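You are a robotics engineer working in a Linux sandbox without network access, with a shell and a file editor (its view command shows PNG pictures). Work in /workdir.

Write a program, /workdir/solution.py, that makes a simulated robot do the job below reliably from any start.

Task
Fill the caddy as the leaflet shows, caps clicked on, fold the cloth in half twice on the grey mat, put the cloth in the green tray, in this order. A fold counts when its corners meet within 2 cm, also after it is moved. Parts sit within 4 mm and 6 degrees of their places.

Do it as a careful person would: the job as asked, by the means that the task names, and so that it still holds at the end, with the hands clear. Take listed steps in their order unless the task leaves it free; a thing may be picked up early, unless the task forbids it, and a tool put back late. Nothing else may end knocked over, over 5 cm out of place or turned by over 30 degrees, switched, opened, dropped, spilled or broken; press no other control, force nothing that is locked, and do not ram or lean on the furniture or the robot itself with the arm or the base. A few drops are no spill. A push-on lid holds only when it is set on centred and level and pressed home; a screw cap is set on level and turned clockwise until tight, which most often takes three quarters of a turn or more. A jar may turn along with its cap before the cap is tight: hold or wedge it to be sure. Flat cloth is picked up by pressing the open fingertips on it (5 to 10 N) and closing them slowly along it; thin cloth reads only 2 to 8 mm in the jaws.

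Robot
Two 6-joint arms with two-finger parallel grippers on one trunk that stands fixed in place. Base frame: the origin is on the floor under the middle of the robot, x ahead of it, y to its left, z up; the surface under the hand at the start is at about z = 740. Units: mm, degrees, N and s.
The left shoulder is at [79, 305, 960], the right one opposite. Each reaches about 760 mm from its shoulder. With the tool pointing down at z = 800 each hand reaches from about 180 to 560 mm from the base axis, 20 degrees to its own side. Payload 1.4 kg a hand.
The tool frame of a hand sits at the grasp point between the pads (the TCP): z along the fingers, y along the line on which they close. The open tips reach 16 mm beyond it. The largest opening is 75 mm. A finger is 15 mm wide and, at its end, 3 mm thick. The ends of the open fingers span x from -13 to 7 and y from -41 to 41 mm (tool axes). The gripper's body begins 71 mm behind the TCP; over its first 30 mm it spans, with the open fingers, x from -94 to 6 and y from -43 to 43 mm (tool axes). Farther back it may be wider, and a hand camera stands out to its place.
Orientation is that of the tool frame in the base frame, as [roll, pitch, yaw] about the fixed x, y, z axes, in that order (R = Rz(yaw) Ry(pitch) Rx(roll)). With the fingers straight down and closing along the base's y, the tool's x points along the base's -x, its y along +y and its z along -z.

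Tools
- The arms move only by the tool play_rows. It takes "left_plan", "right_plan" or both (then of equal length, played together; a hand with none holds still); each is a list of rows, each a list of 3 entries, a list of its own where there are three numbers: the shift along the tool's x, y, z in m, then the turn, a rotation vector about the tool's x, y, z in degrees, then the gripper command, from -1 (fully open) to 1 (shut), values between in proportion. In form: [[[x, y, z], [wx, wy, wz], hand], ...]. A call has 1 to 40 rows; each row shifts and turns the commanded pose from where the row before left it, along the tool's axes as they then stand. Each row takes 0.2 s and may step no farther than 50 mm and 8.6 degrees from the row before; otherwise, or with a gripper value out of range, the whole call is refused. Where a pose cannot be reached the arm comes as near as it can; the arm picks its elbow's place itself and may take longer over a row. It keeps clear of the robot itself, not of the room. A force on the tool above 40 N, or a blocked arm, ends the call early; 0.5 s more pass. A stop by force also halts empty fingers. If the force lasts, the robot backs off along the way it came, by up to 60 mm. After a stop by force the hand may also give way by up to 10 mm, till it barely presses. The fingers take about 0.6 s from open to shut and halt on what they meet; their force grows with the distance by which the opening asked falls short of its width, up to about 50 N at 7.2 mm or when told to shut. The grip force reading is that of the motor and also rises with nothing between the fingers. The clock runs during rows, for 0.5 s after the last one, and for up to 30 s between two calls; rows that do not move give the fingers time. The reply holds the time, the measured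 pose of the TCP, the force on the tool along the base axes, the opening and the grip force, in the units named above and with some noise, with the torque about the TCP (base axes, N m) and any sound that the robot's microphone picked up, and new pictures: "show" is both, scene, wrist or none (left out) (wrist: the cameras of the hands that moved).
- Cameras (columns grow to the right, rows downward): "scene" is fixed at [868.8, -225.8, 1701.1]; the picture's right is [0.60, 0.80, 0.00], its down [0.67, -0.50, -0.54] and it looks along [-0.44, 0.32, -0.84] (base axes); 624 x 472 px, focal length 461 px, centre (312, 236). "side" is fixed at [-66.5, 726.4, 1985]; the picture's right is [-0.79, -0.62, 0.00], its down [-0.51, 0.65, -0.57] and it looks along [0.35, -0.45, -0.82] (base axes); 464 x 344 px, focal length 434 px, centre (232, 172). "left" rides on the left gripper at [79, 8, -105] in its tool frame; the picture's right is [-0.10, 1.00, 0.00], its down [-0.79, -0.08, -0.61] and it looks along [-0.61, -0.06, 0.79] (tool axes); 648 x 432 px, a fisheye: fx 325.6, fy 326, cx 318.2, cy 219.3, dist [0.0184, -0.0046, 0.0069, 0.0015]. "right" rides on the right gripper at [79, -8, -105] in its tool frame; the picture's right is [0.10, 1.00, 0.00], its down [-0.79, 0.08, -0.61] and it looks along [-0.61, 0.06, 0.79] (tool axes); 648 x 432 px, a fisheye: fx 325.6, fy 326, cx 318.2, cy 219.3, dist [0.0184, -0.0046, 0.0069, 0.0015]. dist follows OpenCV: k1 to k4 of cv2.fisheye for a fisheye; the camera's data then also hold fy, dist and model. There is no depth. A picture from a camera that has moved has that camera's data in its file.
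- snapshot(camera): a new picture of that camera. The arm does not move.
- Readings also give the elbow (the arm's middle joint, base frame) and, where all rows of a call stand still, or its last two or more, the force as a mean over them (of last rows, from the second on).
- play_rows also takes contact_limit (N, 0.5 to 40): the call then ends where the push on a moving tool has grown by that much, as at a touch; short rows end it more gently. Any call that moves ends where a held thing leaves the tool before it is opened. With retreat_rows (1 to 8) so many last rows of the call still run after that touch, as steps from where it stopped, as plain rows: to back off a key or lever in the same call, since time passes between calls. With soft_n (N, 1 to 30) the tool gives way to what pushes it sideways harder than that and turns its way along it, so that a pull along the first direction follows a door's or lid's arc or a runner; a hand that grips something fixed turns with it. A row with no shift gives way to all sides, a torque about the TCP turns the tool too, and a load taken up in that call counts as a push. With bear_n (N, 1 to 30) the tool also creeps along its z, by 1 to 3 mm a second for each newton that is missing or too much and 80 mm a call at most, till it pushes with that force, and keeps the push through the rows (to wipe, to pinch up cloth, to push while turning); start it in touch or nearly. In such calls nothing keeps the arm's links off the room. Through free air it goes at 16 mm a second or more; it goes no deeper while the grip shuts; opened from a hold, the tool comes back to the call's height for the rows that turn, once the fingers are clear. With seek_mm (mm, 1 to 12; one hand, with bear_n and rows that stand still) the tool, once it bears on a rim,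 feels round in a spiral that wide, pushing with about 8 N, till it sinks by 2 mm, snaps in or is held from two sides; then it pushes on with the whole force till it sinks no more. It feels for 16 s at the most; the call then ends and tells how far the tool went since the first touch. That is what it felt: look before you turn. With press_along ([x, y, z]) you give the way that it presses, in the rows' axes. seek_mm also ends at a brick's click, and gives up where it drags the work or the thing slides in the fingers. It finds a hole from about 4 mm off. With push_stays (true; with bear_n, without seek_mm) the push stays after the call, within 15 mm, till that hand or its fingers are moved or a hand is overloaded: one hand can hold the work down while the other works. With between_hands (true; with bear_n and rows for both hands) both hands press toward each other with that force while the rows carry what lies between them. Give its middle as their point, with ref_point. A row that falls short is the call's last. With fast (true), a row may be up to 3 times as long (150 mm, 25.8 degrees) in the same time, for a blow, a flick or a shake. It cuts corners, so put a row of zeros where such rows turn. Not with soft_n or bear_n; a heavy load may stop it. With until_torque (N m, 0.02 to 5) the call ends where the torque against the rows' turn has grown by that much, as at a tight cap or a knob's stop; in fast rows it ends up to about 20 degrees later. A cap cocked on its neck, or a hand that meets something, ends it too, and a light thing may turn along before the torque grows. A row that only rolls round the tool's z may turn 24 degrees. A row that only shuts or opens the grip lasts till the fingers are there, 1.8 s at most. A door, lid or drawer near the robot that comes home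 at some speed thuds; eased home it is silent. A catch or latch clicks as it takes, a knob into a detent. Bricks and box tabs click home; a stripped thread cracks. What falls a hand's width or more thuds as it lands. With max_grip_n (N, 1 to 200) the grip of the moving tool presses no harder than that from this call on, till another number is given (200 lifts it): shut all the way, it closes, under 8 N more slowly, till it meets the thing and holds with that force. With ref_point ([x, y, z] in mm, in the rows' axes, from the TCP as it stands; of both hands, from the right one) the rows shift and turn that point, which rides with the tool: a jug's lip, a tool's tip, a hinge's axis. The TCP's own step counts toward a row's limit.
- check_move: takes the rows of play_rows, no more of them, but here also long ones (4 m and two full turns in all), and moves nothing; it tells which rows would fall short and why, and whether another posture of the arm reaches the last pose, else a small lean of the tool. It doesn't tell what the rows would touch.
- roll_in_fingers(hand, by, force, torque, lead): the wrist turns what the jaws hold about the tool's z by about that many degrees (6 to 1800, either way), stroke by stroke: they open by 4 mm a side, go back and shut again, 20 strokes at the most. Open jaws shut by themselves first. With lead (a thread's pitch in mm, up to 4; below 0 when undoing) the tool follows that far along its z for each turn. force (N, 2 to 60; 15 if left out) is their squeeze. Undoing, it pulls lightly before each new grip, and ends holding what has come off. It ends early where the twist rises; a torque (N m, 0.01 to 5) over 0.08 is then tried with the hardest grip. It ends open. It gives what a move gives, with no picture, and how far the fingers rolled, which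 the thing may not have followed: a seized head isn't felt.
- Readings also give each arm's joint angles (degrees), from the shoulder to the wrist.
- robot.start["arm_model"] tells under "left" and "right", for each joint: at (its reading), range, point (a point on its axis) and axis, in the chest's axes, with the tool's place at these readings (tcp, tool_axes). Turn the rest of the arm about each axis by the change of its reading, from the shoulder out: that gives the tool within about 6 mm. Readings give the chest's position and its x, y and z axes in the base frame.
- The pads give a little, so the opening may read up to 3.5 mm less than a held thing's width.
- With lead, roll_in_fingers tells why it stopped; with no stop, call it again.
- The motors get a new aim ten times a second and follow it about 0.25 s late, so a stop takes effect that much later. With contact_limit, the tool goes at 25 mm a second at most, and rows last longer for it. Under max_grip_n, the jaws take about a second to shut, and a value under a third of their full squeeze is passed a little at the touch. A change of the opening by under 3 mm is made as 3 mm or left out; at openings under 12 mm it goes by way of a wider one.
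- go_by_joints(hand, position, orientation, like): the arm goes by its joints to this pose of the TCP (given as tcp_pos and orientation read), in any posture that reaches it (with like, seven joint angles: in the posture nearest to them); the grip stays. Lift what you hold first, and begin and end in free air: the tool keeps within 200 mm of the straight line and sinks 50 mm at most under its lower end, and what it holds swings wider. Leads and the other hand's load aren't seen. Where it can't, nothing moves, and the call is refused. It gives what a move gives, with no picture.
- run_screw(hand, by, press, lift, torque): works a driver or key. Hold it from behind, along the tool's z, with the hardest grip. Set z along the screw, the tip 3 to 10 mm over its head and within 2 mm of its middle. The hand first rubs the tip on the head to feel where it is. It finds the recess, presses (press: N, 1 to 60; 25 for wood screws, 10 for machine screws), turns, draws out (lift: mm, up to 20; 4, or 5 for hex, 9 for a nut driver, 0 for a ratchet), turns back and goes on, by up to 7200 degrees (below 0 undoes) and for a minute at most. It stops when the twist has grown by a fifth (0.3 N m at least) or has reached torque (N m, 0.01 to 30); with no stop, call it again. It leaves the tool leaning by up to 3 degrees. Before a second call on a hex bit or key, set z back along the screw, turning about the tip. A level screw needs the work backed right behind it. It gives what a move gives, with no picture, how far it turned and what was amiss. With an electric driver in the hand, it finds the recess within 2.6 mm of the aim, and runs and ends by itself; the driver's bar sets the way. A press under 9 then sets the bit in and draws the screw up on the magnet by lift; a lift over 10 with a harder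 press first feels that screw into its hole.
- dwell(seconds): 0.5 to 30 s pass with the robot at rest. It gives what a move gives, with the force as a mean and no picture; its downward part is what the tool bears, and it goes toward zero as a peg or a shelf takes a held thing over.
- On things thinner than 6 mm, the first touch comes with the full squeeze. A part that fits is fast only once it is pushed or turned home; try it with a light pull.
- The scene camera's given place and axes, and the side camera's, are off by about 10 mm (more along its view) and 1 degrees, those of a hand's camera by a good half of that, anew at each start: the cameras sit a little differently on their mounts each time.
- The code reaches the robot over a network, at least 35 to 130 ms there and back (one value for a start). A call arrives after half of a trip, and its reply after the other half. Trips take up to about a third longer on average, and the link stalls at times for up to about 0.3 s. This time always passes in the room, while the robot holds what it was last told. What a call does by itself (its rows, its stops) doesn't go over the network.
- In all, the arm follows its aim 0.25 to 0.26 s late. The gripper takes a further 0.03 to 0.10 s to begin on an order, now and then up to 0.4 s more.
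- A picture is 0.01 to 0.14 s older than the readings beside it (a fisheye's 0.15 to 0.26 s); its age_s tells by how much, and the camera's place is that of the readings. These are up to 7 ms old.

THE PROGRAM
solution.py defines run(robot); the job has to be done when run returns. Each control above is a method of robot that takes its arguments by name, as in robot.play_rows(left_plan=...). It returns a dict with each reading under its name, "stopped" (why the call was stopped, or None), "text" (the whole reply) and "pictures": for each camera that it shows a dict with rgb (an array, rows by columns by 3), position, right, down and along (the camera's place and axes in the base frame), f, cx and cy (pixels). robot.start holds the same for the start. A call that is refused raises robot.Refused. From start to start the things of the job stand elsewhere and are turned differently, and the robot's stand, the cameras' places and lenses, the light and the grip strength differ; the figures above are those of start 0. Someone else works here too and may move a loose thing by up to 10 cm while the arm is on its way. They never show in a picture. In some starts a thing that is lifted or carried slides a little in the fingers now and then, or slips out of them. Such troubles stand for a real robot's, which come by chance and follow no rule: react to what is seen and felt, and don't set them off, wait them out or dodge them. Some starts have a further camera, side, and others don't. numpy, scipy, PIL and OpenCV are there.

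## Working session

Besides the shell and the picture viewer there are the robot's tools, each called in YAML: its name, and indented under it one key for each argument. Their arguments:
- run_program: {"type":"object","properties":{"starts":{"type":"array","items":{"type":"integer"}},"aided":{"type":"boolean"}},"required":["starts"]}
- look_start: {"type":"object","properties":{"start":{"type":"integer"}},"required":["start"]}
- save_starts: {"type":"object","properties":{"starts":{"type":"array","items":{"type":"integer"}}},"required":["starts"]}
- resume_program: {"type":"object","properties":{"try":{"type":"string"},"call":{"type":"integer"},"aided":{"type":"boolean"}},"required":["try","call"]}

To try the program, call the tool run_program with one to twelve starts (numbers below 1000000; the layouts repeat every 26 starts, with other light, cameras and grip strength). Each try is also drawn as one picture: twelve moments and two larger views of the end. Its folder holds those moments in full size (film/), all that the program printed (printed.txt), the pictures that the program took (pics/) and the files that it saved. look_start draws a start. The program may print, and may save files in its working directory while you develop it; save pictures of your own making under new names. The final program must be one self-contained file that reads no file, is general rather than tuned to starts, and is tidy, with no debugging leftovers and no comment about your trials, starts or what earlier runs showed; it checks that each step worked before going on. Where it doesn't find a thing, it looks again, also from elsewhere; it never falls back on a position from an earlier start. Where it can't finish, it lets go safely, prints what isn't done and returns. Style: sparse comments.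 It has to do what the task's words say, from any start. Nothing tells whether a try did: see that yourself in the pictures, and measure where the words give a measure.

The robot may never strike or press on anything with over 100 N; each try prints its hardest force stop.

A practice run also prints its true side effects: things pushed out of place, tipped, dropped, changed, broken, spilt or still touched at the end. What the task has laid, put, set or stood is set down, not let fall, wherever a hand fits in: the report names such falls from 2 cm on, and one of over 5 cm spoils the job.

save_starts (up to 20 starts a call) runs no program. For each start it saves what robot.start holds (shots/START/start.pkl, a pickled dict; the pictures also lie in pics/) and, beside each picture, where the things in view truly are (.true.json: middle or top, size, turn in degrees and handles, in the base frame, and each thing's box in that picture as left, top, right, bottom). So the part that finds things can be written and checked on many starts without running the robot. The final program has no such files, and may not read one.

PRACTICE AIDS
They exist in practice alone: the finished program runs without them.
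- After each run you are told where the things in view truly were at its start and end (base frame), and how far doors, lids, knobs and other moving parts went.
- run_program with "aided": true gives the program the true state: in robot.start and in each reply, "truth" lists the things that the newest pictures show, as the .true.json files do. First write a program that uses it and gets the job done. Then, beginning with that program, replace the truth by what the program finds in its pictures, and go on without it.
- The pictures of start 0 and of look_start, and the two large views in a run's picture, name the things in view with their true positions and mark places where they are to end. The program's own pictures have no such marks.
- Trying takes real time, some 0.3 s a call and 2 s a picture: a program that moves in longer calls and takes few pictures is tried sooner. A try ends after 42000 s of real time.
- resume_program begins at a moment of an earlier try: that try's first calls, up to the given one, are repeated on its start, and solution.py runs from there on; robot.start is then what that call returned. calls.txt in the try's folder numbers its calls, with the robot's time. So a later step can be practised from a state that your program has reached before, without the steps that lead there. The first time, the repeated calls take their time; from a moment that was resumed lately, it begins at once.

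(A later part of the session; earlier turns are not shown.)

resume_program:
  try: "011_start18"
  call: 77
  aided: true

```text
start 18: the program ran to its end; ended at 355 s after 144 calls; force stops 0; side effects: wb cloth is still touched; picture: runs/015_start18/film.png
truly, at the start (base frame, mm): marker caddy middle [691.0, 256.0, 763.0], turned 2.0 degrees; black marker middle [473.0, 397.0, 755.0], turned -90.0 degrees; blue marker middle [473.0, 485.0, 755.0], turned -90.0 degrees; red marker middle [473.0, 355.0, 755.0], turned -90.0 degrees; green marker middle [473.0, 441.0, 755.0], turned -90.0 degrees; board eraser middle [718.0, 420.0, 755.0], turned 51.0 degrees; board spray bottle middle [516.0, 222.0, 798.0], turned 91.0 degrees; black marker cap middle [392.0, 222.0, 750.0], turned -145.0 degrees; blue marker cap middle [440.0, 222.0, 750.0], turned -79.0 degrees; red marker cap middle [358.0, 466.0, 750.0], turned -42.0 degrees; green marker cap middle [533.0, 302.0, 750.0], turned -52.0 degrees; cloth middle [584.0, -5.0, 744.0], its own corners [[413.0, 127.0, 743.0], [450.0, -176.0, 743.0], [755.0, -132.0, 743.0], [720.0, 153.0, 743.0]], 99% lying open; grey mat top [584.0, -5.0, 742.0], turned -90.0 degrees; tray top [759.0, -339.0, 744.0], turned -96.0 degrees
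truly, at the end (base frame, mm): marker caddy middle [691.0, 256.0, 763.0], turned 2.0 degrees; black marker middle [473.0, 397.0, 755.0], turned -90.0 degrees; blue marker middle [473.0, 485.0, 755.0], turned -90.0 degrees; red marker middle [473.0, 355.0, 755.0], turned -90.0 degrees; green marker middle [473.0, 441.0, 755.0], turned -90.0 degrees; board eraser middle [718.0, 420.0, 755.0], turned 51.0 degrees; board spray bottle middle [516.0, 222.0, 798.0], turned 91.0 degrees; black marker cap middle [392.0, 222.0, 750.0], turned -145.0 degrees; blue marker cap middle [440.0, 222.0, 750.0], turned -79.0 degrees; red marker cap middle [358.0, 466.0, 750.0], turned -42.0 degrees; green marker cap middle [533.0, 302.0, 750.0], turned -52.0 degrees; cloth middle [584.0, -25.0, 746.0], its own corners [[446.0, 80.0, 747.0], [532.0, -160.0, 743.0], [724.0, -168.0, 743.0], [705.0, 140.0, 743.0]], 75% lying open; grey mat top [584.0, -5.0, 742.0], turned -90.0 degrees; tray top [759.0, -339.0, 744.0], turned -96.0 degrees; green tray middle [759.0, -339.0, 755.0], turned -96.0 degrees; blue charging module middle [659.0, -490.0, 762.0], turned -87.0 degrees
arm, goal))})
    ~~~~~~~~~~~^^^^^^^^^^^^^^^^^^^^^^^^^^^^^^^^^^^^^^^^^
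  File "solution.py", line 950, in follow
    self.play({arm: arm.orders(path) for arm, path in paths.items()})
    ~~~~~~~~~^^^^^^^^^^^^^^^^^^^^^^^^^^^^^^^^^^^^^^^^^^^^^^^^^^^^^^^^
  File "solution.py", line 945, in play
    raise Halted(reply['stopped'] or 'a pose was out of reach')
<run_path>.Halted: a pose was out of reach
```

```bash
cd /workdir && d=$(ls -d runs/*_start18 | tail -1); grep -v "tip \[\|shut\|slack" $d/out.txt | cut -c1-120 | sed 's/the held thing.*/lost/; s/pressed \[[0-9. -]* \([0-9.]*\) *\].*/pressed \1/'; python3 show.py 7 1 220,90,410,250 "$d/v_*l.png" "$d/v_*r.png"
```

```text
restored /workdir/runs/011_start18/ck_77_cal_151.7.pkl 0.1950107407738333
drag 1 [ 445.7 -139.4  743.2] [-3.9 -7.3 -0.1] [[0, 0, 0], [-1, -1, 0], [0, 0, 0], [0, 0, 0]]
drag 3 [ 444.7 -140.6  742.6] [-1.7 -4.   0.1] [[0, 0, 0], [-1, 0, 0], [0, 0, 0], [0, 0, 0]]
drag 8 [ 446.2 -141.8  741.1] [-1.2 -1.6  0.1] [[0, 0, 0], [0, 0, 0], [0, 0, 0], [0, 0, 0]]
== 0 25 10 45 10 8
left pressed 741.8
right pressed 740.6
moved [[27, 0, 0], [7, 2, 0]]
   left corner-tip u,v,z [ -0.6 -16.7  -1.1] 2.2 tilt 0.5
   right corner-tip u,v,z [-15.  -13.6 -13.6] 8.5 tilt -0.7
after [[12, -2, 12], [9, 7, 0]]
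== 0 18 10 30 10 16
left pressed 741.6
right pressed 740.6
moved [[22, -8, -11], [5, 6, 0]]
   left corner-tip u,v,z [-0.4 -9.7 -0.6] 1.9 tilt 0.7
   right corner-tip u,v,z [ -5.1 -10.8 -18.8] 1.9 tilt -0.2
after [[16, -11, -6], [24, 7, 2]]
== 0 12 10 60 10 10
left pressed 741.7
right pressed 741.3
moved [[26, -6, 25], [25, 5, 14]]
   left corner-tip u,v,z [ -2.6 -11.5  28.4] 2.2 tilt 2.5
   right corner-tip u,v,z [ -1.1 -11.9  14.5] 3.0 tilt -2.5
after [[10, -12, 11], [15, -3, 4]]
== 0 18 10 30 4 8
left pressed 
right pressed 
moved [[20, 11, -12], [12, 2, -6]]
   left corner-tip u,v,z [ -1.4 -24.7   4.7] 2.6 tilt 0.4
   right corner-tip u,v,z [ -8.1  -6.9 -29.6] 2.2 tilt 0.8
after [[0, 4, -17], [12, 6, -6]]
== 0 18 10 30 16 8
left pressed 740.8
right pressed 739.2
moved [[27, 6, 1], [3, 1, 0]]
   left corner-tip u,v,z [ -0.8 -19.4   1. ] 2.6 tilt 2.4
   right corner-tip u,v,z [-12.1 -24.4 -16.1] 2.2 tilt 1.0
after [[4, -4, 4], [22, 0, 0]]
== 90 10 18 30 10 16
```

View /workdir/tmp/a.png

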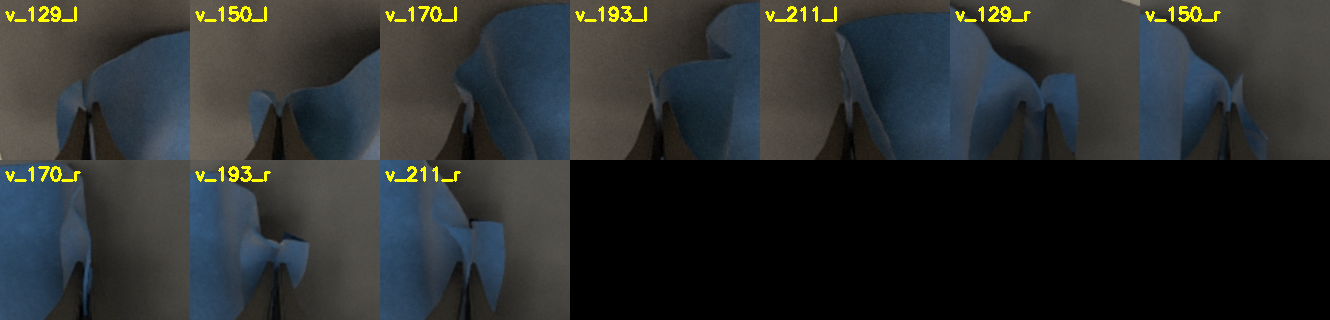

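```bash
cd /workdir && tail -1 runs/015_start18/text.txt | cut -c1-300; tail -1 runs/014_start3/text.txt | cut -c1-300; cat > t14.py <<'E'
from off import *
for d in ('015_start18','014_start3'):
    r=load(f'runs/{d}/log.pkl')[-1][3];st=start_of('runs/011_'+d[4:]);A=[Arm(s,st) for s in('left','right')]
    for a in A:a.read(r);print(a.q,a.tool().p)
    B=[a.balls(a.q,a.opening) for a in A];D=norm(B[0][:,None,:3]-B[1][None,:,:3])-B[0][:,None,3]-B[1][None,:,3]
    i,j=np.unravel_index(D.argmin(),D.shape);print(D.min(),i-len(B[0]),j-len(B[1]),gap(A[0].solids(),B[1],200.),[gap(ROBOT,b,200.) for b in B])
E
python3 build.py; python3 t14.py
```

```text
221 play_rows {'right_plan': 18} 355.1 None ['right hand out of reach, approached as far as the arm can: row 11 (row 11: joint 6 at its end (1 is at the shoulder); short by 2.0 mm and 6.0 degrees)']
166 play_rows {'right_plan': 2} 296.6 None ['right hand out of reach, approached as far as the arm can: row 1 (row 1: the arm would meet the other arm; short by 11.0 mm and 1.0 degrees)']
[-23.96  66.98  50.92  63.47  -1.01 -33.15] [470.6   88.35 756.57]
[  22.01   55.99   63.13   58.21    1.15 -117.26] [ 545.05 -142.12  793.96]
93.39903146266305 -15 -146 70.63191933629628 [np.float64(162.69361416081847), np.float64(159.03669325534793)]
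[-42.5   43.69  96.82  42.49  -0.42 -15.48] [306.37  56.95 758.48]
[31.74 38.78 98.24 41.52  0.34 -9.25] [ 365.2  -118.27  782.12]
14.721363847351693 -24 -54 4.528691394015276 [np.float64(58.01483615922665), np.float64(123.65020994001654)]
```

```bash
cd /workdir && cat > dev/cl.py <<'E'
def fingertip(R):
    return np.array([.75 - 6.25 * np.clip(R[2, 0] / .1, -1, 1), 0, 16])
def touching(spot, R):
    return Pose(spot - R @ fingertip(R), R)
def tipped(R, way, lean):
    return turn(-lean * np.cross(UP, way)) @ R
def level(p, z=MAT): return np.r_[p[:2], z]
class Lab(Survey):
    def shot(self, tag, cams=('scene',)):
        for c in cams:
            r = self.robot.snapshot(camera=c); cv2.imwrite('s_%03d_%s.png' % (self.robot.n, tag), r['pictures'][c]['rgb'][..., ::-1])
        self.tell(tag)
    def tell(self, tag):
        C = self.corners(); t = self.robot.truth['cloth']
        log(tag, C.round().astype(int).tolist(), 'top', t.get('top_z'), 'open', t.get('lies_open'), 'd03 d12 d01 d32', np.round([norm(C[i] - C[j]) for i, j in ((0, 3), (1, 2), (0, 1), (3, 2))]))
    def setup(self):
        if not self.things: self.furnish()
        self.robot.snapshot(camera='scene'); T = self.robot.truth; m = T['grey mat']['top']
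        self.W = self.mat * flat(m[0], m[1], MAT).inv()
    def corners(self):
        return self.W.carry(np.array(self.robot.truth['cloth']['own_corners']))
    def peek(self, tag, arms=None):
        arms = arms or self.arms
        r = self.play({a: [a.order] for a in arms}, show='wrist')
        for a in arms: cv2.imwrite('v_%03d_%s_%s.png' % (self.robot.n, tag, a.side[0]), r['pictures'][a.side]['rgb'][..., ::-1])
        self.tell(tag); return [View(a, r['pictures'][a.side]['rgb']) for a in arms]
    def ground(self, p):
        return MAT if np.abs(self.mat.inv().carry(p[None])[0, :2]).max() < MAT_HALF + 2 else TABLE
    def scoop(self, arm, edge, way, R, h=20, out=12, force=10, rows=10, bias=1.):
        w = h + out; mid = edge + way * (h - out) / 2
        zi, zo = self.ground(edge + way * h) + bias, self.ground(edge - way * out)
        R = tipped(R, way, np.degrees((zi - zo) / w)); tip = fingertip(R); spot = level(mid, (zi + zo) / 2)
        self.travel(arm, arm.joints(touching(spot + 30 * UP, R))); self.grip([arm], w)
        self.glide(arm, touching(spot + 7 * UP, R)); self.settle(arm, spot + 5 * UP, tip, 1.2)
        self.nudge(arm, -6 * UP, tip, free=False)
        self.play({arm: np.linspace(arm.order, self.bearing_on(arm, -force * UP, tip), 4)[1:]}); p0 = (arm.tool() * Pose(tip)).p
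        for k in range(5):
            try:
                dq = np.r_[np.linalg.solve(arm.levers(tip)[:, :3], way * arm.opening / 2), 0, 0, 0]; n = max(int(rows * arm.opening / w), 1); t = np.r_[np.arange(1, n + 1) / n, 1, 1]
                o = arm.order if k == 0 else self.bearing_on(arm, -force * UP, tip); g0 = jaw(arm.opening)
                self.play({arm: o + np.outer(t, dq)}, g0 + t * (1 - g0)); break
            except Halted as e: log('halt', arm.opening)
        self.play({arm: np.linspace(arm.order, arm.q, 4)[1:]}); arm.lead[:] = 0
        log(arm.side, 'pinch z %.1f' % p0[2], 'slid %.1f' % (((arm.tool() * Pose(tip)).p - p0) @ way), 'opening', arm.opening)
        return arm.opening > 1.
    def carry(self, goals, step=15):
        n = int(max(max(norm(g.p - a.tool().p) / step, norm(turn_of(a.tool().R.T @ g.R)) / 4) for a, g in goals.items())) + 1
        paths = {a: a.joints(a.tool().toward(g, np.arange(1, n + 1) / n)) for a, g in goals.items()}
        if min(slack(p).min() for p in paths.values()) < 0: log('SLACK', [slack(p).min() for p in paths.values()])
        try: self.follow(paths)
        except Halted as e: log('halt', e); self.follow({a: p[-1:] for a, p in paths.items()})
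    def reach(self, arm, spot, R, way, leans=range(0, 70, 3), room=3):
        for lean in leans:
            T = touching(spot, tipped(R, way, lean))
            if slack(arm.joints(T)) > room: return T
        raise Stuck('no reach')
    def rel(self, tag, way, idx):
        C = self.corners()
        for a, i in idx.items():
            d = C[i] - (a.tool() * Pose(fingertip(a.tool().R))).p; log('  ', tag, a.side, 'corner-tip', np.array([d @ way, d @ np.cross(UP, way), d[2]]), a.opening)
def variant(V):
    f = '/workdir/tmp/variant'; k = int(open(f).read()); open(f, 'w').write(str(k + 1)); log('VARIANT', k, V[k % len(V)]); return V[k % len(V)]
E
cat > dev/cl4.py <<'E'
def run(robot):
    robot = Rec(robot); b = restore(Lab, robot)
    try:
        P = variant([dict(h=20, cv=10, short=14, F=10)])
        b.setup(); NL, NR, FR, FL = [level(c) for c in b.corners()]; b.tell('start')
        u = unit(FL + FR - NL - NR); v = np.cross(UP, u); L = 306
        R = {b.left: aim(bearing(u) - 90, 8), b.right: aim(bearing(u) + 90, 8)}; sg = {b.left: 1, b.right: -1}; src = {b.left: NL, b.right: NR}
        for a in b.arms:
            for k in range(3):
                c = level(b.corners()[a is b.right])
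                if b.scoop(a, c - sg[a] * v * P['cv'], u, R[a], P['h'] + 6 * k, 12, P['F']): break
                b.glide(a, a.tool().shifted(25 * UP)); b.peek('miss', [a])
        b.carry({a: a.tool().shifted(40 * UP + 20 * u) for a in b.arms}); b.peek('lift'); b.rel('lift', u, {b.left: 0, b.right: 1})
        u0 = b.mat.R[:, 0]; v0 = b.mat.R[:, 1]; far = b.on_mat(-20, 0); R = {b.left: aim(bearing(u0) - 90, 8), b.right: aim(bearing(u0) + 90, 8)}
        half = norm(b.left.tool().p - b.right.tool().p) / 2 - 4
        hold = far - 200 * u0 + 185 * UP
        for k in range(3):
            b.carry({a: b.reach(a, hold + sg[a] * v0 * half, R[a], u0) for a in b.arms}); b.peek('drag')
            NL, NR, FR, FL = [level(c) for c in b.corners()]; ex = ((FL + FR) / 2 - far) @ u0
            if ex < 15: break
            hold = hold - ex * u0
        b.shot('dragged'); v = unit(FL - FR); u = np.cross(v, UP); dst = {b.left: FL - v * P['cv'], b.right: FR + v * P['cv']}
        R = {b.left: aim(bearing(u) - 90, 8), b.right: aim(bearing(u) + 90, 8)}
        for back, up in ((150, 130), (80, 62), (P['short'], 7)):
            G = {a: b.reach(a, dst[a] - back * u + up * UP, R[a], u) for a in b.arms}; b.carry(G)
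        log('lean', [np.degrees(np.arcsin(g.R[:, 2] @ u)) for g in G.values()]); b.peek('laid'); b.rel('laid', u, {b.left: 0, b.right: 1})
        b.grip(b.arms, 30); b.peek('open')
        b.carry({a: a.tool().shifted(50 * UP) for a in b.arms}); b.peek('up')
        b.park(b.left); b.park(b.right); b.shot('end'); checkpoint(b, 'fold1')
    except Exception: print(traceback.format_exc()[-600:])
E
echo 0 > tmp/variant; python3 build.py cl cl4
```

```text
(no output)
```

resume_program:
  try: "011_start3"
  call: 77
  aided: true

```text
start 3: the program ran to its end; ended at 161 s after 1 calls; force stops 0; side effects: none; picture: runs/016_start3/film.png
truly, at the start (base frame, mm): marker caddy middle [557.0, 248.0, 763.0], turned -171.0 degrees; black marker middle [373.0, 397.0, 755.0], turned -90.0 degrees; blue marker middle [373.0, 485.0, 755.0], turned -90.0 degrees; red marker middle [373.0, 355.0, 755.0], turned -90.0 degrees; green marker middle [373.0, 441.0, 755.0], turned -90.0 degrees; board eraser middle [669.0, 444.0, 755.0], turned 115.0 degrees; board spray bottle middle [512.0, 400.0, 798.0], turned -144.0 degrees; black marker cap middle [531.0, 483.0, 750.0], turned 92.0 degrees; blue marker cap middle [363.0, 272.0, 750.0], turned -70.0 degrees; red marker cap middle [464.0, 522.0, 750.0], turned -166.0 degrees; green marker cap middle [273.0, 469.0, 750.0], turned 80.0 degrees; cloth middle [473.0, -29.0, 744.0], its own corners [[293.0, 92.0, 743.0], [351.0, -208.0, 743.0], [652.0, -145.0, 743.0], [598.0, 139.0, 743.0]], 99% lying open; grey mat top [484.0, -5.0, 742.0], turned -90.0 degrees; tray top [680.0, -327.0, 744.0], turned -90.0 degrees
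truly, at the end (base frame, mm): marker caddy middle [557.0, 248.0, 763.0], turned -171.0 degrees; black marker middle [373.0, 397.0, 755.0], turned -90.0 degrees; blue marker middle [373.0, 485.0, 755.0], turned -90.0 degrees; red marker middle [373.0, 355.0, 755.0], turned -90.0 degrees; green marker middle [373.0, 441.0, 755.0], turned -90.0 degrees; board eraser middle [669.0, 444.0, 755.0], turned 115.0 degrees; board spray bottle middle [512.0, 400.0, 798.0], turned -144.0 degrees; black marker cap middle [531.0, 483.0, 750.0], turned 92.0 degrees; blue marker cap middle [363.0, 272.0, 750.0], turned -70.0 degrees; red marker cap middle [464.0, 522.0, 750.0], turned -166.0 degrees; green marker cap middle [273.0, 469.0, 750.0], turned 80.0 degrees; cloth middle [473.0, -29.0, 744.0], its own corners [[293.0, 92.0, 743.0], [351.0, -208.0, 743.0], [652.0, -145.0, 743.0], [598.0, 139.0, 743.0]], 99% lying open; grey mat top [484.0, -5.0, 742.0], turned -90.0 degrees; tray top [680.0, -327.0, 744.0], turned -90.0 degrees
ll last):
  File "solution.py", line 1251, in run
    c = level(b.corners()[a is b.right])
  File "solution.py", line 1183, in level
    def level(p, z=MAT): return np.r_[p[:2], z]
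                                ~~~~~^^^^^^^^^^
    res = self.concatenate(tuple(objs), axis=axis)
ValueError: all the input arrays must have same number of dimensions, but the array at index 0 has 3 dimension(s) and the array at index 1 has 1 dimension(s)
```

```bash
cd /workdir && d=$(ls -d runs/*_start3 | tail -1); cut -c1-170 $d/out.txt; python3 show.py 4 .8 110,0,530,290 "$d/v_*_lift_*.png" "$d/v_*_laid_*.png" "$d/v_*_open_*.png" "$d/v_*_up_*.png"
```

```text
restored /workdir/runs/011_start3/ck_77_cal_149.5.pkl 0.26747522315334094
VARIANT 0 {'h': 20, 'cv': 10, 'short': 14, 'F': 10}
start [[265, 101, 743], [323, -199, 743], [624, -136, 743], [570, 148, 743]] top 758.0 open 0.99 d03 d12 d01 d32 [309. 308. 306. 289.]Traceback (most recent call last):
  File "/workdir/show.py", line 7, in <module>
    mont(ims,cols,'tmp/a.png',scale,[f.split('/')[-1][:-4] for f in F])
    ~~~~^^^^^^^^^^^^^^^^^^^^^^^^^^^^^^^^^^^^^^^^^^^^^^^^^^^^^^^^^^^^^^^
  File "/workdir/mont.py", line 5, in mont
    h=max(i.shape[0] for i in ims); w=max(i.shape[1] for i in ims)
ValueError: max() iterable argument is empty
```

View /workdir/tmp/a.png

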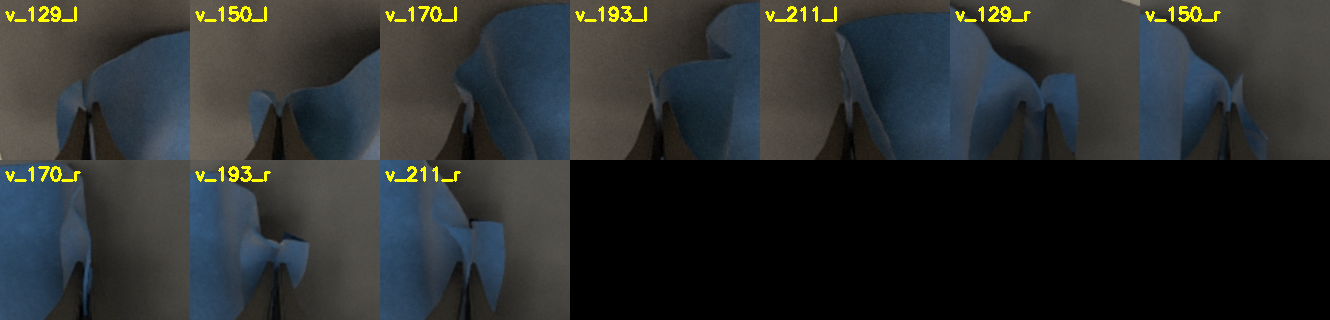

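```bash
cd /workdir && sed -i 's/b.corners()\[a is b.right\]/b.corners()[int(a is b.right)]/' dev/cl4.py && cat > mock.py <<'E'
# mock.py RUN CALL : smoke-tests solution.py on a kinematic stand-in (pictures are stale)
import sys,os,pickle,json,shutil,importlib.util,numpy as np,camlib
from off import load,start_of,inverse,slack,pose_of,turn,Rotation,SHOULDER
run,call=sys.argv[1],int(sys.argv[2]);s=int(run.split('start')[1])
st0=camlib.start(s);last=[r for n,name,kw,r in load(f'runs/{run}/log.pkl') if n<=call and 'left_tcp_pos' in r][-1];T=list(camlib.truth(s).values())
class Mock:
    class Refused(Exception):pass
    def __init__(m): m.s=dict(last);m.s['pictures']=st0['pictures'];m.start=dict(m.s);m.n=0
    def snapshot(m,camera): return dict(pictures=st0['pictures'],truth=T,text='')
    def check_move(m,**k): return dict(text='every row is in reach',stopped=None)
    def play_rows(m,left_plan=None,right_plan=None,**k):
        for side,plan in(('left',left_plan),('right',right_plan)):
            if plan is None: continue
            assert 1<=len(plan)<=40;p,R=pose_of(m.s,side)
            for d,w,g in plan:
                assert np.linalg.norm(d)<=.05 and np.linalg.norm(w)<=8.6 and abs(g)<=1,(d,w,g)
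                p=p+R@d*1000;R=R@turn(w)
            q=inverse(side,p,R);z=-1 if side=='left' else 1
            m.s.update({side+'_tcp_pos':p.tolist(),side+'_orientation':Rotation.from_matrix(R).as_euler('xyz',degrees=True).tolist(),side+'_grip_width':max(2,(1-g)*37.5),side+'_joint angles':[z*q[0],q[1],0,q[2],q[3],90-z*q[4],z*q[5]]})
        m.s['clock']+=1;return dict(m.s,stopped=None,text='',truth=T)
v=open('tmp/variant').read();os.makedirs('tmp/mock',exist_ok=True);os.chdir('tmp/mock')
import runpy;runpy.run_path('/workdir/solution.py')['run'](Mock());open('/workdir/tmp/variant','w').write(v);print(open('out.txt').read()[-int(sys.argv[3]) if len(sys.argv)>3 else -300:])
E
python3 build.py cl cl4; python3 mock.py 011_start3 77
```

```text
43693780343)]
up [[265, 101, 743], [323, -199, 743], [624, -136, 743], [570, 148, 743]] top 758.0 open 0.99 d03 d12 d01 d32 [309. 308. 306. 289.]
end [[265, 101, 743], [323, -199, 743], [624, -136, 743], [570, 148, 743]] top 758.0 open 0.99 d03 d12 d01 d32 [309. 308. 306. 289.]
checkpoint 118 fold1
```

resume_program:
  try: "011_start3"
  call: 77
  aided: true

```text
start 3: the program ran to its end; ended at 215 s after 33 calls; force stops 0; side effects: none; picture: runs/017_start3/film.png
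truly, at the start (base frame, mm): marker caddy middle [557.0, 248.0, 763.0], turned -171.0 degrees; black marker middle [373.0, 397.0, 755.0], turned -90.0 degrees; blue marker middle [373.0, 485.0, 755.0], turned -90.0 degrees; red marker middle [373.0, 355.0, 755.0], turned -90.0 degrees; green marker middle [373.0, 441.0, 755.0], turned -90.0 degrees; board eraser middle [669.0, 444.0, 755.0], turned 115.0 degrees; board spray bottle middle [512.0, 400.0, 798.0], turned -144.0 degrees; black marker cap middle [531.0, 483.0, 750.0], turned 92.0 degrees; blue marker cap middle [363.0, 272.0, 750.0], turned -70.0 degrees; red marker cap middle [464.0, 522.0, 750.0], turned -166.0 degrees; green marker cap middle [273.0, 469.0, 750.0], turned 80.0 degrees; cloth middle [473.0, -29.0, 744.0], its own corners [[293.0, 92.0, 743.0], [351.0, -208.0, 743.0], [652.0, -145.0, 743.0], [598.0, 139.0, 743.0]], 99% lying open; grey mat top [484.0, -5.0, 742.0], turned -90.0 degrees; tray top [680.0, -327.0, 744.0], turned -90.0 degrees
truly, at the end (base frame, mm): marker caddy middle [557.0, 248.0, 763.0], turned -171.0 degrees; black marker middle [373.0, 397.0, 755.0], turned -90.0 degrees; blue marker middle [373.0, 485.0, 755.0], turned -90.0 degrees; red marker middle [373.0, 355.0, 755.0], turned -90.0 degrees; green marker middle [373.0, 441.0, 755.0], turned -90.0 degrees; board eraser middle [669.0, 444.0, 755.0], turned 115.0 degrees; board spray bottle middle [512.0, 400.0, 798.0], turned -144.0 degrees; black marker cap middle [531.0, 483.0, 750.0], turned 92.0 degrees; blue marker cap middle [363.0, 272.0, 750.0], turned -70.0 degrees; red marker cap middle [464.0, 522.0, 750.0], turned -166.0 degrees; green marker cap middle [273.0, 469.0, 750.0], turned 80.0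 degrees; cloth middle [389.0, -9.0, 744.0], its own corners [[452.0, 142.0, 745.0], [461.0, -156.0, 747.0], [467.0, -160.0, 743.0], [461.0, 148.0, 743.0]], 52% lying open; grey mat top [484.0, -5.0, 742.0], turned -90.0 degrees; tray top [680.0, -327.0, 744.0], turned -90.0 degrees
```

```bash
cd /workdir && d=$(ls -d runs/*_start3 | tail -1); cut -c1-170 $d/out.txt; python3 show.py 4 .8 110,0,530,290 "$d/v_*_lift_*.png" "$d/v_*_laid_*.png" "$d/v_*_open_*.png" "$d/v_*_up_*.png"
```

```text
restored /workdir/runs/011_start3/ck_77_cal_149.5.pkl 0.26747522315334094
VARIANT 1 {'h': 20, 'cv': 10, 'short': 14, 'F': 10}
start [[265, 101, 743], [323, -199, 743], [624, -136, 743], [570, 148, 743]] top 758.0 open 0.99 d03 d12 d01 d32 [309. 308. 306. 289.]
left pinch z 740.7 slid 8.8 opening 1.7
right pinch z 741.9 slid 8.5 opening 1.4
lift [[297, 110, 791], [349, -189, 794], [616, -148, 743], [561, 155, 743]] top 799.0 open 0.9 d03 d12 d01 d32 [272. 275. 304. 308.]
   lift left corner-tip [-1.3  9.7  0.8] 1.7
   lift right corner-tip [-0.4 -6.7  6.7] 1.4
drag [[235, 146, 928], [236, -137, 933], [439, -151, 743], [433, 157, 743]] top 937.0 open 0.71 d03 d12 d01 d32 [271. 278. 283. 308.]
dragged [[235, 146, 928], [236, -137, 933], [439, -151, 743], [433, 157, 743]] top 937.0 open 0.71 d03 d12 d01 d32 [271. 278. 283. 308.]
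lean [np.float64(2.4627103267592044e-16), np.float64(7.476523052814286e-16)]
laid [[415, 155, 753], [423, -146, 759], [439, -151, 743], [433, 157, 743]] top 763.0 open 0.52 d03 d12 d01 d32 [ 21.  23. 301. 308.]
   laid left corner-tip [-0.8  9.6  0.3] 1.7
   laid right corner-tip [-0.6 -5.9  7.5] 1.4
open [[406, 152, 744], [420, -147, 745], [439, -151, 743], [433, 157, 743]] top 757.0 open 0.52 d03 d12 d01 d32 [ 27.  20. 299. 308.]
up [[424, 151, 745], [433, -147, 747], [439, -151, 743], [433, 157, 743]] top 757.0 open 0.52 d03 d12 d01 d32 [ 11.   8. 298. 308.]
end [[424, 151, 745], [433, -147, 747], [439, -151, 743], [433, 157, 743]] top 757.0 open 0.52 d03 d12 d01 d32 [ 11.   8. 298. 308.]
checkpoint 110 fold1
```

View /workdir/tmp/a.png

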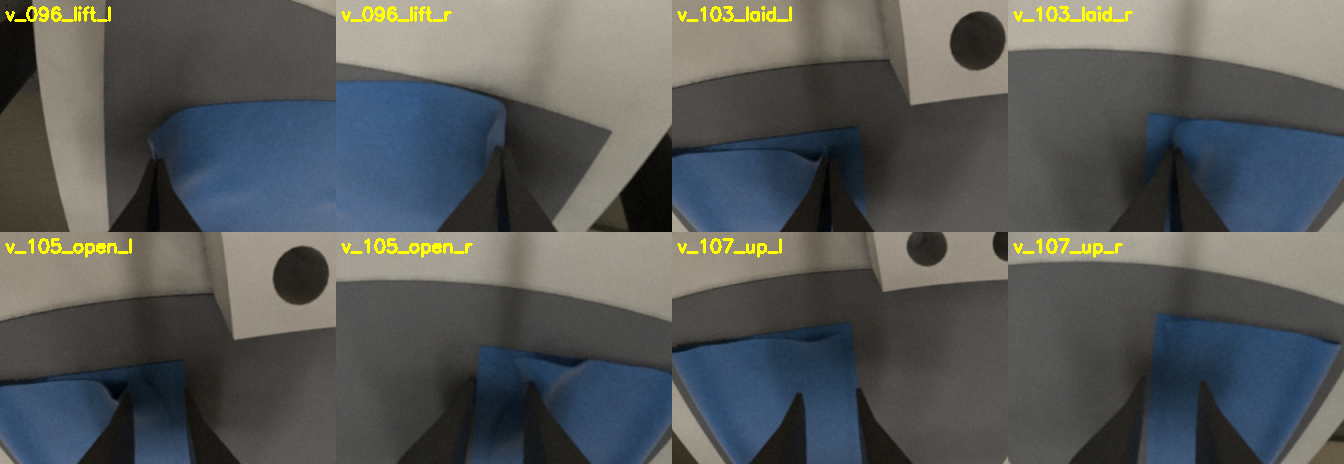

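```bash
cd /workdir
tail -2 runs/017_start3/calls.txt; cat > dev/cl5.py <<'E'
def run(robot):
    robot = Rec(robot); b = restore(Lab, robot)
    try:
        P = variant([dict(cv=[10]), dict(cv=[70]), dict(cv=[10, 138])]); h, short = 22, 8
        b.setup(); C = b.corners(); b.tell('start')
        A = level(C[[0, 3]].mean(0)); B = level(C[[1, 2]].mean(0)); u = unit(B - A); v = np.cross(UP, u)
        A = A + u * min((C[[0, 3]] - A) @ u)
        if len(P['cv']) == 1: arms = [b.left]; R = {b.left: aim(bearing(v), 30)}
        else: arms = [b.left, b.right]; R = {b.left: aim(bearing(v), 15), b.right: aim(bearing(v), 55)}
        cv = dict(zip(arms, P['cv']))
        for a in arms[::-1]:
            for k in range(3):
                if b.scoop(a, A - v * cv[a], u, R[a], h + 6 * k, 12, 10): break
                b.glide(a, a.tool().shifted(25 * UP)); b.peek('miss', [a])
        b.carry({a: a.tool().shifted(40 * UP + 25 * u) for a in arms}); b.peek('lift', arms); b.rel('lift', u, {b.left: 0}); b.rel('lift', u, {b.left: 3})
        for back, up in ((150, 125), (80, 65), (short, 12)):
            G = {a: b.reach(a, B - v * cv[a] - back * u + up * UP, R[a], u) for a in arms}; b.carry(G)
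            if back == 150: b.shot('apex')
        log('lean', [np.degrees(np.arcsin(g.R[:, 2] @ u)) for g in G.values()]); b.peek('laid', arms)
        b.grip(arms, 20); b.peek('open', arms)
        b.carry({a: a.tool().shifted(50 * UP) for a in arms}); b.peek('up', arms)
        b.park(b.left); b.park(b.right); b.shot('end'); checkpoint(b, 'fold2')
    except Exception: print(traceback.format_exc()[-600:])
E
echo 0 > tmp/variant; python3 build.py cl cl5; python3 mock.py 017_start3 110 100
```

```text
109 215.1 s play_rows
110 215.1 s snapshot
3], [570, 148, 743]] top 758.0 open 0.99 d03 d12 d01 d32 [309. 308. 306. 289.]
checkpoint 132 fold2
```

resume_program:
  try: "017_start3"
  call: 110
  aided: true

```text
start 3: the program ran to its end; ended at 241 s after 19 calls; force stops 0; side effects: none; picture: runs/018_start3/film.png
truly, at the start (base frame, mm): marker caddy middle [557.0, 248.0, 763.0], turned -171.0 degrees; black marker middle [373.0, 397.0, 755.0], turned -90.0 degrees; blue marker middle [373.0, 485.0, 755.0], turned -90.0 degrees; red marker middle [373.0, 355.0, 755.0], turned -90.0 degrees; green marker middle [373.0, 441.0, 755.0], turned -90.0 degrees; board eraser middle [669.0, 444.0, 755.0], turned 115.0 degrees; board spray bottle middle [512.0, 400.0, 798.0], turned -144.0 degrees; black marker cap middle [531.0, 483.0, 750.0], turned 92.0 degrees; blue marker cap middle [363.0, 272.0, 750.0], turned -70.0 degrees; red marker cap middle [464.0, 522.0, 750.0], turned -166.0 degrees; green marker cap middle [273.0, 469.0, 750.0], turned 80.0 degrees; cloth middle [473.0, -29.0, 744.0], its own corners [[293.0, 92.0, 743.0], [351.0, -208.0, 743.0], [652.0, -145.0, 743.0], [598.0, 139.0, 743.0]], 99% lying open; grey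 mat top [484.0, -5.0, 742.0], turned -90.0 degrees; tray top [680.0, -327.0, 744.0], turned -90.0 degrees
truly, at the end (base frame, mm): marker caddy middle [557.0, 248.0, 763.0], turned -171.0 degrees; black marker middle [373.0, 397.0, 755.0], turned -90.0 degrees; blue marker middle [373.0, 485.0, 755.0], turned -90.0 degrees; red marker middle [373.0, 355.0, 755.0], turned -90.0 degrees; green marker middle [373.0, 441.0, 755.0], turned -90.0 degrees; board eraser middle [669.0, 444.0, 755.0], turned 115.0 degrees; board spray bottle middle [512.0, 400.0, 798.0], turned -144.0 degrees; black marker cap middle [531.0, 483.0, 750.0], turned 92.0 degrees; blue marker cap middle [363.0, 272.0, 750.0], turned -70.0 degrees; red marker cap middle [464.0, 522.0, 750.0], turned -166.0 degrees; green marker cap middle [273.0, 469.0, 750.0], turned 80.0 degrees; cloth middle [402.0, -52.0, 749.0], its own corners [[456.0, -157.0, 758.0], [460.0, -157.0, 750.0], [467.0, -160.0, 743.0], [478.0, 113.0, 760.0]], 37% lying open; grey mat top [484.0, -5.0, 742.0], turned -90.0 degrees; tray top [680.0, -327.0, 744.0], turned -90.0 degrees; green tray middle [680.0, -327.0, 755.0], turned -90.0 degrees; blue charging module middle [559.0, -490.0, 762.0], turned -87.0 degrees
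  r = _umath_linalg.det(a, signature=signature)
rm/_rotation.pyx", line 1159, in scipy.spatial.transform._rotation.Rotation.from_matrix
    u, s, vh = gufunc(a, signature=signature)
               ~~~~~~^^^^^^^^^^^^^^^^^^^^^^^^
    raise LinAlgError("SVD did not converge")
numpy.linalg.LinAlgError: SVD did not converge
```

resume_program:
  try: "017_start3"
  call: 110
  aided: true

```text
start 3: the program ran to its end; ended at 230 s after 10 calls; force stops 0; side effects: none; picture: runs/019_start3/film.png
truly, at the start (base frame, mm): marker caddy middle [557.0, 248.0, 763.0], turned -171.0 degrees; black marker middle [373.0, 397.0, 755.0], turned -90.0 degrees; blue marker middle [373.0, 485.0, 755.0], turned -90.0 degrees; red marker middle [373.0, 355.0, 755.0], turned -90.0 degrees; green marker middle [373.0, 441.0, 755.0], turned -90.0 degrees; board eraser middle [669.0, 444.0, 755.0], turned 115.0 degrees; board spray bottle middle [512.0, 400.0, 798.0], turned -144.0 degrees; black marker cap middle [531.0, 483.0, 750.0], turned 92.0 degrees; blue marker cap middle [363.0, 272.0, 750.0], turned -70.0 degrees; red marker cap middle [464.0, 522.0, 750.0], turned -166.0 degrees; green marker cap middle [273.0, 469.0, 750.0], turned 80.0 degrees; cloth middle [473.0, -29.0, 744.0], its own corners [[293.0, 92.0, 743.0], [351.0, -208.0, 743.0], [652.0, -145.0, 743.0], [598.0, 139.0, 743.0]], 99% lying open; grey mat top [484.0, -5.0, 742.0], turned -90.0 degrees; tray top [680.0, -327.0, 744.0], turned -90.0 degrees
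truly, at the end (base frame, mm): marker caddy middle [557.0, 248.0, 763.0], turned -171.0 degrees; black marker middle [373.0, 397.0, 755.0], turned -90.0 degrees; blue marker middle [373.0, 485.0, 755.0], turned -90.0 degrees; red marker middle [373.0, 355.0, 755.0], turned -90.0 degrees; green marker middle [373.0, 441.0, 755.0], turned -90.0 degrees; board eraser middle [669.0, 444.0, 755.0], turned 115.0 degrees; board spray bottle middle [512.0, 400.0, 798.0], turned -144.0 degrees; black marker cap middle [531.0, 483.0, 750.0], turned 92.0 degrees; blue marker cap middle [363.0, 272.0, 750.0], turned -70.0 degrees; red marker cap middle [464.0, 522.0, 750.0], turned -166.0 degrees; green marker cap middle [273.0, 469.0, 750.0], turned 80.0 degrees; cloth middle [389.0, -9.0, 744.0], its own corners [[451.0, 143.0, 745.0], [461.0, -156.0, 747.0], [467.0, -160.0, 743.0], [461.0, 148.0, 743.0]], 52% lying open; grey mat top [484.0, -5.0, 742.0], turned -90.0 degrees; tray top [680.0, -327.0, 744.0], turned -90.0 degrees; leaflet middle [841.0, 159.0, 873.0], turned -94.0 degrees
shifted(25 * UP)); b.peek('miss', [a])
    ~~~~~~~^^^^^^^^^^^^^^^^^^^^^^^^^^^^^^
  File "solution.py", line 959, in glide
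    self.follow({arm: path}, free)
    ~~~~~~~~~~~^^^^^^^^^^^^^^^^^^^
  File "solution.py", line 950, in follow
    self.play({arm: arm.orders(path) for arm, path in paths.items()})
    ~~~~~~~~~^^^^^^^^^^^^^^^^^^^^^^^^^^^^^^^^^^^^^^^^^^^^^^^^^^^^^^^^
  File "solution.py", line 945, in play
    raise Halted(reply['stopped'] or 'a pose was out of reach')
<run_path>.Halted: stopped in row 2 (left hand): the held thing left the tool; the commanded pose is now the measured one
```

resume_program:
  try: "017_start3"
  call: 110
  aided: true

```text
start 3: the program ran to its end; ended at 215 s after 1 calls; force stops 0; side effects: none; picture: runs/020_start3/film.png
truly, at the start (base frame, mm): marker caddy middle [557.0, 248.0, 763.0], turned -171.0 degrees; black marker middle [373.0, 397.0, 755.0], turned -90.0 degrees; blue marker middle [373.0, 485.0, 755.0], turned -90.0 degrees; red marker middle [373.0, 355.0, 755.0], turned -90.0 degrees; green marker middle [373.0, 441.0, 755.0], turned -90.0 degrees; board eraser middle [669.0, 444.0, 755.0], turned 115.0 degrees; board spray bottle middle [512.0, 400.0, 798.0], turned -144.0 degrees; black marker cap middle [531.0, 483.0, 750.0], turned 92.0 degrees; blue marker cap middle [363.0, 272.0, 750.0], turned -70.0 degrees; red marker cap middle [464.0, 522.0, 750.0], turned -166.0 degrees; green marker cap middle [273.0, 469.0, 750.0], turned 80.0 degrees; cloth middle [473.0, -29.0, 744.0], its own corners [[293.0, 92.0, 743.0], [351.0, -208.0, 743.0], [652.0, -145.0, 743.0], [598.0, 139.0, 743.0]], 99% lying open; grey mat top [484.0, -5.0, 742.0], turned -90.0 degrees; tray top [680.0, -327.0, 744.0], turned -90.0 degrees
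truly, at the end (base frame, mm): marker caddy middle [557.0, 248.0, 763.0], turned -171.0 degrees; black marker middle [373.0, 397.0, 755.0], turned -90.0 degrees; blue marker middle [373.0, 485.0, 755.0], turned -90.0 degrees; red marker middle [373.0, 355.0, 755.0], turned -90.0 degrees; green marker middle [373.0, 441.0, 755.0], turned -90.0 degrees; board eraser middle [669.0, 444.0, 755.0], turned 115.0 degrees; board spray bottle middle [512.0, 400.0, 798.0], turned -144.0 degrees; black marker cap middle [531.0, 483.0, 750.0], turned 92.0 degrees; blue marker cap middle [363.0, 272.0, 750.0], turned -70.0 degrees; red marker cap middle [464.0, 522.0, 750.0], turned -166.0 degrees; green marker cap middle [273.0, 469.0, 750.0], turned 80.0 degrees; cloth middle [389.0, -9.0, 744.0], its own corners [[452.0, 142.0, 745.0], [461.0, -156.0, 747.0], [467.0, -160.0, 743.0], [461.0, 148.0, 743.0]], 52% lying open; grey mat top [484.0, -5.0, 742.0], turned -90.0 degrees; tray top [680.0, -327.0, 744.0], turned -90.0 degrees
a, A - v * cv[a], u, R[a], h + 6 * k, 12, 10): break
       ~~~~~~~^^^^^^^^^^^^^^^^^^^^^^^^^^^^^^^^^^^^^^^^^^^^^^
  File "solution.py", line 1209, in scoop
    self.travel(arm, arm.joints(touching(spot + 30 * UP, R))); self.grip([arm], w)
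    ~~~~~~~~~~~^^^^^^^^^^^^^^^^^^^^^^^^^^^^^^^^^^^^^^^^^^^^^^
  File "solution.py", line 1027, in travel
    self.follow({arm: arm.sweep(self.route(arm, goal))})
                                ~~~~~~~~~~^^^^^^^^^^^
  File "solution.py", line 1013, in route
    raise Stuck('there is no free way for the arm')
<run_path>.Stuck: there is no free way for the arm
```

```bash
cd /workdir && for d in runs/01[89]_start3 runs/020_start3; do cut -c1-170 $d/out.txt | grep -v "restored\|^start\|^up\|checkp"; done; python3 show.py 6 1.15 130,130,320,330 'runs/01[89]_start3/s_*.png' 'runs/020_start3/s_*.png'
```

```text
VARIANT 0 {'cv': [10]}
left pinch z 741.8 slid 9.9 opening 1.1
lift [[431, 117, 786], [433, -147, 747], [439, -151, 743], [432, 157, 743]] top 794.0 open 0.52 d03 d12 d01 d32 [ 59.   8. 267. 308.]
   lift left corner-tip [ 0.2  5.5 -1.4] 1.1
   lift left corner-tip [-39.8   7.5 -44.4] 1.1
apex [[428, -1, 868], [433, -147, 747], [439, -151, 743], [432, 157, 743]] top 872.0 open 0.47 d03 d12 d01 d32 [202.   8. 190. 308.]
lean [np.float64(5.193770658894836)]
laid [[433, -142, 755], [432, -148, 750], [439, -151, 743], [450, 122, 760]] top 782.0 open 0.37 d03 d12 d01 d32 [265.  10.   8. 274.]
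open [[429, -144, 759], [432, -148, 750], [439, -151, 743], [450, 122, 760]] top 781.0 open 0.37 d03 d12 d01 d32 [267.  10.  10. 274.]
SLACK [np.float64(-99.0)]
VARIANT 1 {'cv': [70]}
left pinch z 742.1 slid 6.8 opening 0.0
VARIANT 2 {'cv': [10, 138]}
```

View /workdir/tmp/a.png

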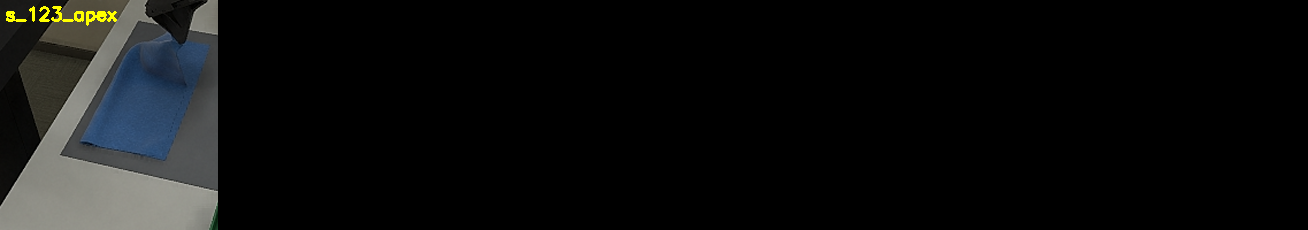

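```bash
cd /workdir && python3 - <<'E'
s=open('dev/cl.py').read()
s=s.replace("force=10, rows=10, bias=1.):","force=10, rows=10, bias=1., anchor=1.):").replace("way * arm.opening / 2), 0, 0, 0]","way * anchor * arm.opening / 2), 0, 0, 0]")
s=s.replace("def variant(V):","""    def follow(self, paths, free=True):
        for k in range(4):
            try: return super().follow(paths, free)
            except Halted as e:
                if 'held thing' not in str(e): raise
                log('lost'); paths = {a: p[norm(p - a.q).argmin():] for a, p in paths.items()}; n = min(map(len, paths.values())); paths = {a: p[-n:] for a, p in paths.items()}
def variant(V):""")
open('dev/cl.py','w').write(s)
E
cat > dev/cl6.py <<'E'
def run(robot):
    robot = Rec(robot); b = restore(Lab, robot)
    try:
        D = dict(h=22, out=12, force=10, rows=10, bias=1., anchor=1., pitch=0, cv=14)
        VV = variant([[{}, dict(h=32), dict(force=18, bias=2), dict(h=40, out=-3, anchor=0)], [dict(h=40, out=-4, anchor=0, bias=0, cv=18), dict(h=34, anchor=2), dict(pitch=10, h=30), dict(rows=4, h=30)]])
        b.setup()
        for V in VV:
          for a, idx, oth in ((b.left, [0, 3], [1, 2]), (b.right, [1, 2], [0, 3])):
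            P = {**D, **V}; C = b.corners(); A = level(C[idx].mean(0)); u = unit(level(C[oth].mean(0)) - A); v = np.cross(UP, u) * (1 if a is b.left else -1)
            A = A + u * min((C[idx] - A) @ u) + v * min((C[idx] - A) @ v)
            log('==', V, a.side, 'top-bottom', np.array([(C[idx[0]] - C[idx[1]]) @ w for w in (u, v, UP)]))
            pitch, cv = P.pop('pitch'), P.pop('cv')
            b.scoop(a, A - v * cv, u, aim(bearing(v), pitch), **P); T = a.tool()
            b.carry({a: T.shifted(35 * UP + 15 * u)}); b.peek('lift', [a]); log('   z', b.corners()[idx, 2], a.opening)
            b.carry({a: T.shifted(7 * UP - 6 * u)}); b.grip([a], 24); b.carry({a: a.tool().shifted(40 * UP - 10 * u)}); b.peek('up', [a])
    except Exception: print(traceback.format_exc()[-300:])
E
echo 0 > tmp/variant; python3 build.py cl cl6; python3 mock.py 017_start3 110 100
```

```text
 743], [624, -136, 743], [570, 148, 743]] top 758.0 open 0.99 d03 d12 d01 d32 [309. 308. 306. 289.]
```

resume_program:
  try: "017_start3"
  call: 110
  aided: true

```text
start 3: the program ran to its end; ended at 374 s after 119 calls; force stops 1, the hardest at 47 N; side effects: none; picture: runs/021_start3/film.png
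truly, at the start (base frame, mm): marker caddy middle [557.0, 248.0, 763.0], turned -171.0 degrees; black marker middle [373.0, 397.0, 755.0], turned -90.0 degrees; blue marker middle [373.0, 485.0, 755.0], turned -90.0 degrees; red marker middle [373.0, 355.0, 755.0], turned -90.0 degrees; green marker middle [373.0, 441.0, 755.0], turned -90.0 degrees; board eraser middle [669.0, 444.0, 755.0], turned 115.0 degrees; board spray bottle middle [512.0, 400.0, 798.0], turned -144.0 degrees; black marker cap middle [531.0, 483.0, 750.0], turned 92.0 degrees; blue marker cap middle [363.0, 272.0, 750.0], turned -70.0 degrees; red marker cap middle [464.0, 522.0, 750.0], turned -166.0 degrees; green marker cap middle [273.0, 469.0, 750.0], turned 80.0 degrees; cloth middle [473.0, -29.0, 744.0], its own corners [[293.0, 92.0, 743.0], [351.0, -208.0, 743.0], [652.0, -145.0, 743.0], [598.0, 139.0, 743.0]], 99% lying open; grey mat top [484.0, -5.0, 742.0], turned -90.0 degrees; tray top [680.0, -327.0, 744.0], turned -90.0 degrees
truly, at the end (base frame, mm): marker caddy middle [557.0, 248.0, 763.0], turned -171.0 degrees; black marker middle [373.0, 397.0, 755.0], turned -90.0 degrees; blue marker middle [373.0, 485.0, 755.0], turned -90.0 degrees; red marker middle [373.0, 355.0, 755.0], turned -90.0 degrees; green marker middle [373.0, 441.0, 755.0], turned -90.0 degrees; board eraser middle [669.0, 444.0, 755.0], turned 115.0 degrees; board spray bottle middle [512.0, 400.0, 798.0], turned -144.0 degrees; black marker cap middle [531.0, 483.0, 750.0], turned 92.0 degrees; blue marker cap middle [363.0, 272.0, 750.0], turned -70.0 degrees; red marker cap middle [464.0, 522.0, 750.0], turned -166.0 degrees; green marker cap middle [273.0, 469.0, 750.0], turned 80.0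 degrees; cloth middle [404.0, 10.0, 745.0], its own corners [[451.0, 168.0, 762.0], [509.0, -112.0, 747.0], [460.0, -148.0, 743.0], [461.0, 150.0, 744.0]], 53% lying open; grey mat top [484.0, -5.0, 742.0], turned -90.0 degrees; tray top [680.0, -327.0, 744.0], turned -90.0 degrees; green tray middle [680.0, -327.0, 755.0], turned -90.0 degrees; blue charging module middle [559.0, -490.0, 762.0], turned -87.0 degrees
```

resume_program:
  try: "017_start3"
  call: 110
  aided: true

```text
start 3: the program ran to its end; ended at 375 s after 123 calls; force stops 1, the hardest at 46 N; side effects: none; picture: runs/022_start3/film.png
truly, at the start (base frame, mm): marker caddy middle [557.0, 248.0, 763.0], turned -171.0 degrees; black marker middle [373.0, 397.0, 755.0], turned -90.0 degrees; blue marker middle [373.0, 485.0, 755.0], turned -90.0 degrees; red marker middle [373.0, 355.0, 755.0], turned -90.0 degrees; green marker middle [373.0, 441.0, 755.0], turned -90.0 degrees; board eraser middle [669.0, 444.0, 755.0], turned 115.0 degrees; board spray bottle middle [512.0, 400.0, 798.0], turned -144.0 degrees; black marker cap middle [531.0, 483.0, 750.0], turned 92.0 degrees; blue marker cap middle [363.0, 272.0, 750.0], turned -70.0 degrees; red marker cap middle [464.0, 522.0, 750.0], turned -166.0 degrees; green marker cap middle [273.0, 469.0, 750.0], turned 80.0 degrees; cloth middle [473.0, -29.0, 744.0], its own corners [[293.0, 92.0, 743.0], [351.0, -208.0, 743.0], [652.0, -145.0, 743.0], [598.0, 139.0, 743.0]], 99% lying open; grey mat top [484.0, -5.0, 742.0], turned -90.0 degrees; tray top [680.0, -327.0, 744.0], turned -90.0 degrees
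truly, at the end (base frame, mm): marker caddy middle [557.0, 248.0, 763.0], turned -171.0 degrees; black marker middle [373.0, 397.0, 755.0], turned -90.0 degrees; blue marker middle [373.0, 485.0, 755.0], turned -90.0 degrees; red marker middle [373.0, 355.0, 755.0], turned -90.0 degrees; green marker middle [373.0, 441.0, 755.0], turned -90.0 degrees; board eraser middle [669.0, 444.0, 755.0], turned 115.0 degrees; board spray bottle middle [512.0, 400.0, 798.0], turned -144.0 degrees; black marker cap middle [531.0, 483.0, 750.0], turned 92.0 degrees; blue marker cap middle [363.0, 272.0, 750.0], turned -70.0 degrees; green marker cap middle [273.0, 469.0, 750.0], turned 80.0 degrees; cloth middle [411.0, -14.0, 745.0], its own corners [[503.0, 127.0, 743.0], [479.0, -173.0, 761.0], [472.0, -151.0, 759.0], [457.0, 143.0, 743.0]], 54% lying open; grey mat top [484.0, -5.0, 742.0], turned -90.0 degrees; tray top [680.0, -327.0, 744.0], turned -90.0 degrees; green tray middle [680.0, -327.0, 755.0], turned -90.0 degrees; blue charging module middle [559.0, -490.0, 762.0], turned -87.0 degrees; leaflet middle [841.0, 159.0, 873.0], turned -94.0 degrees
```

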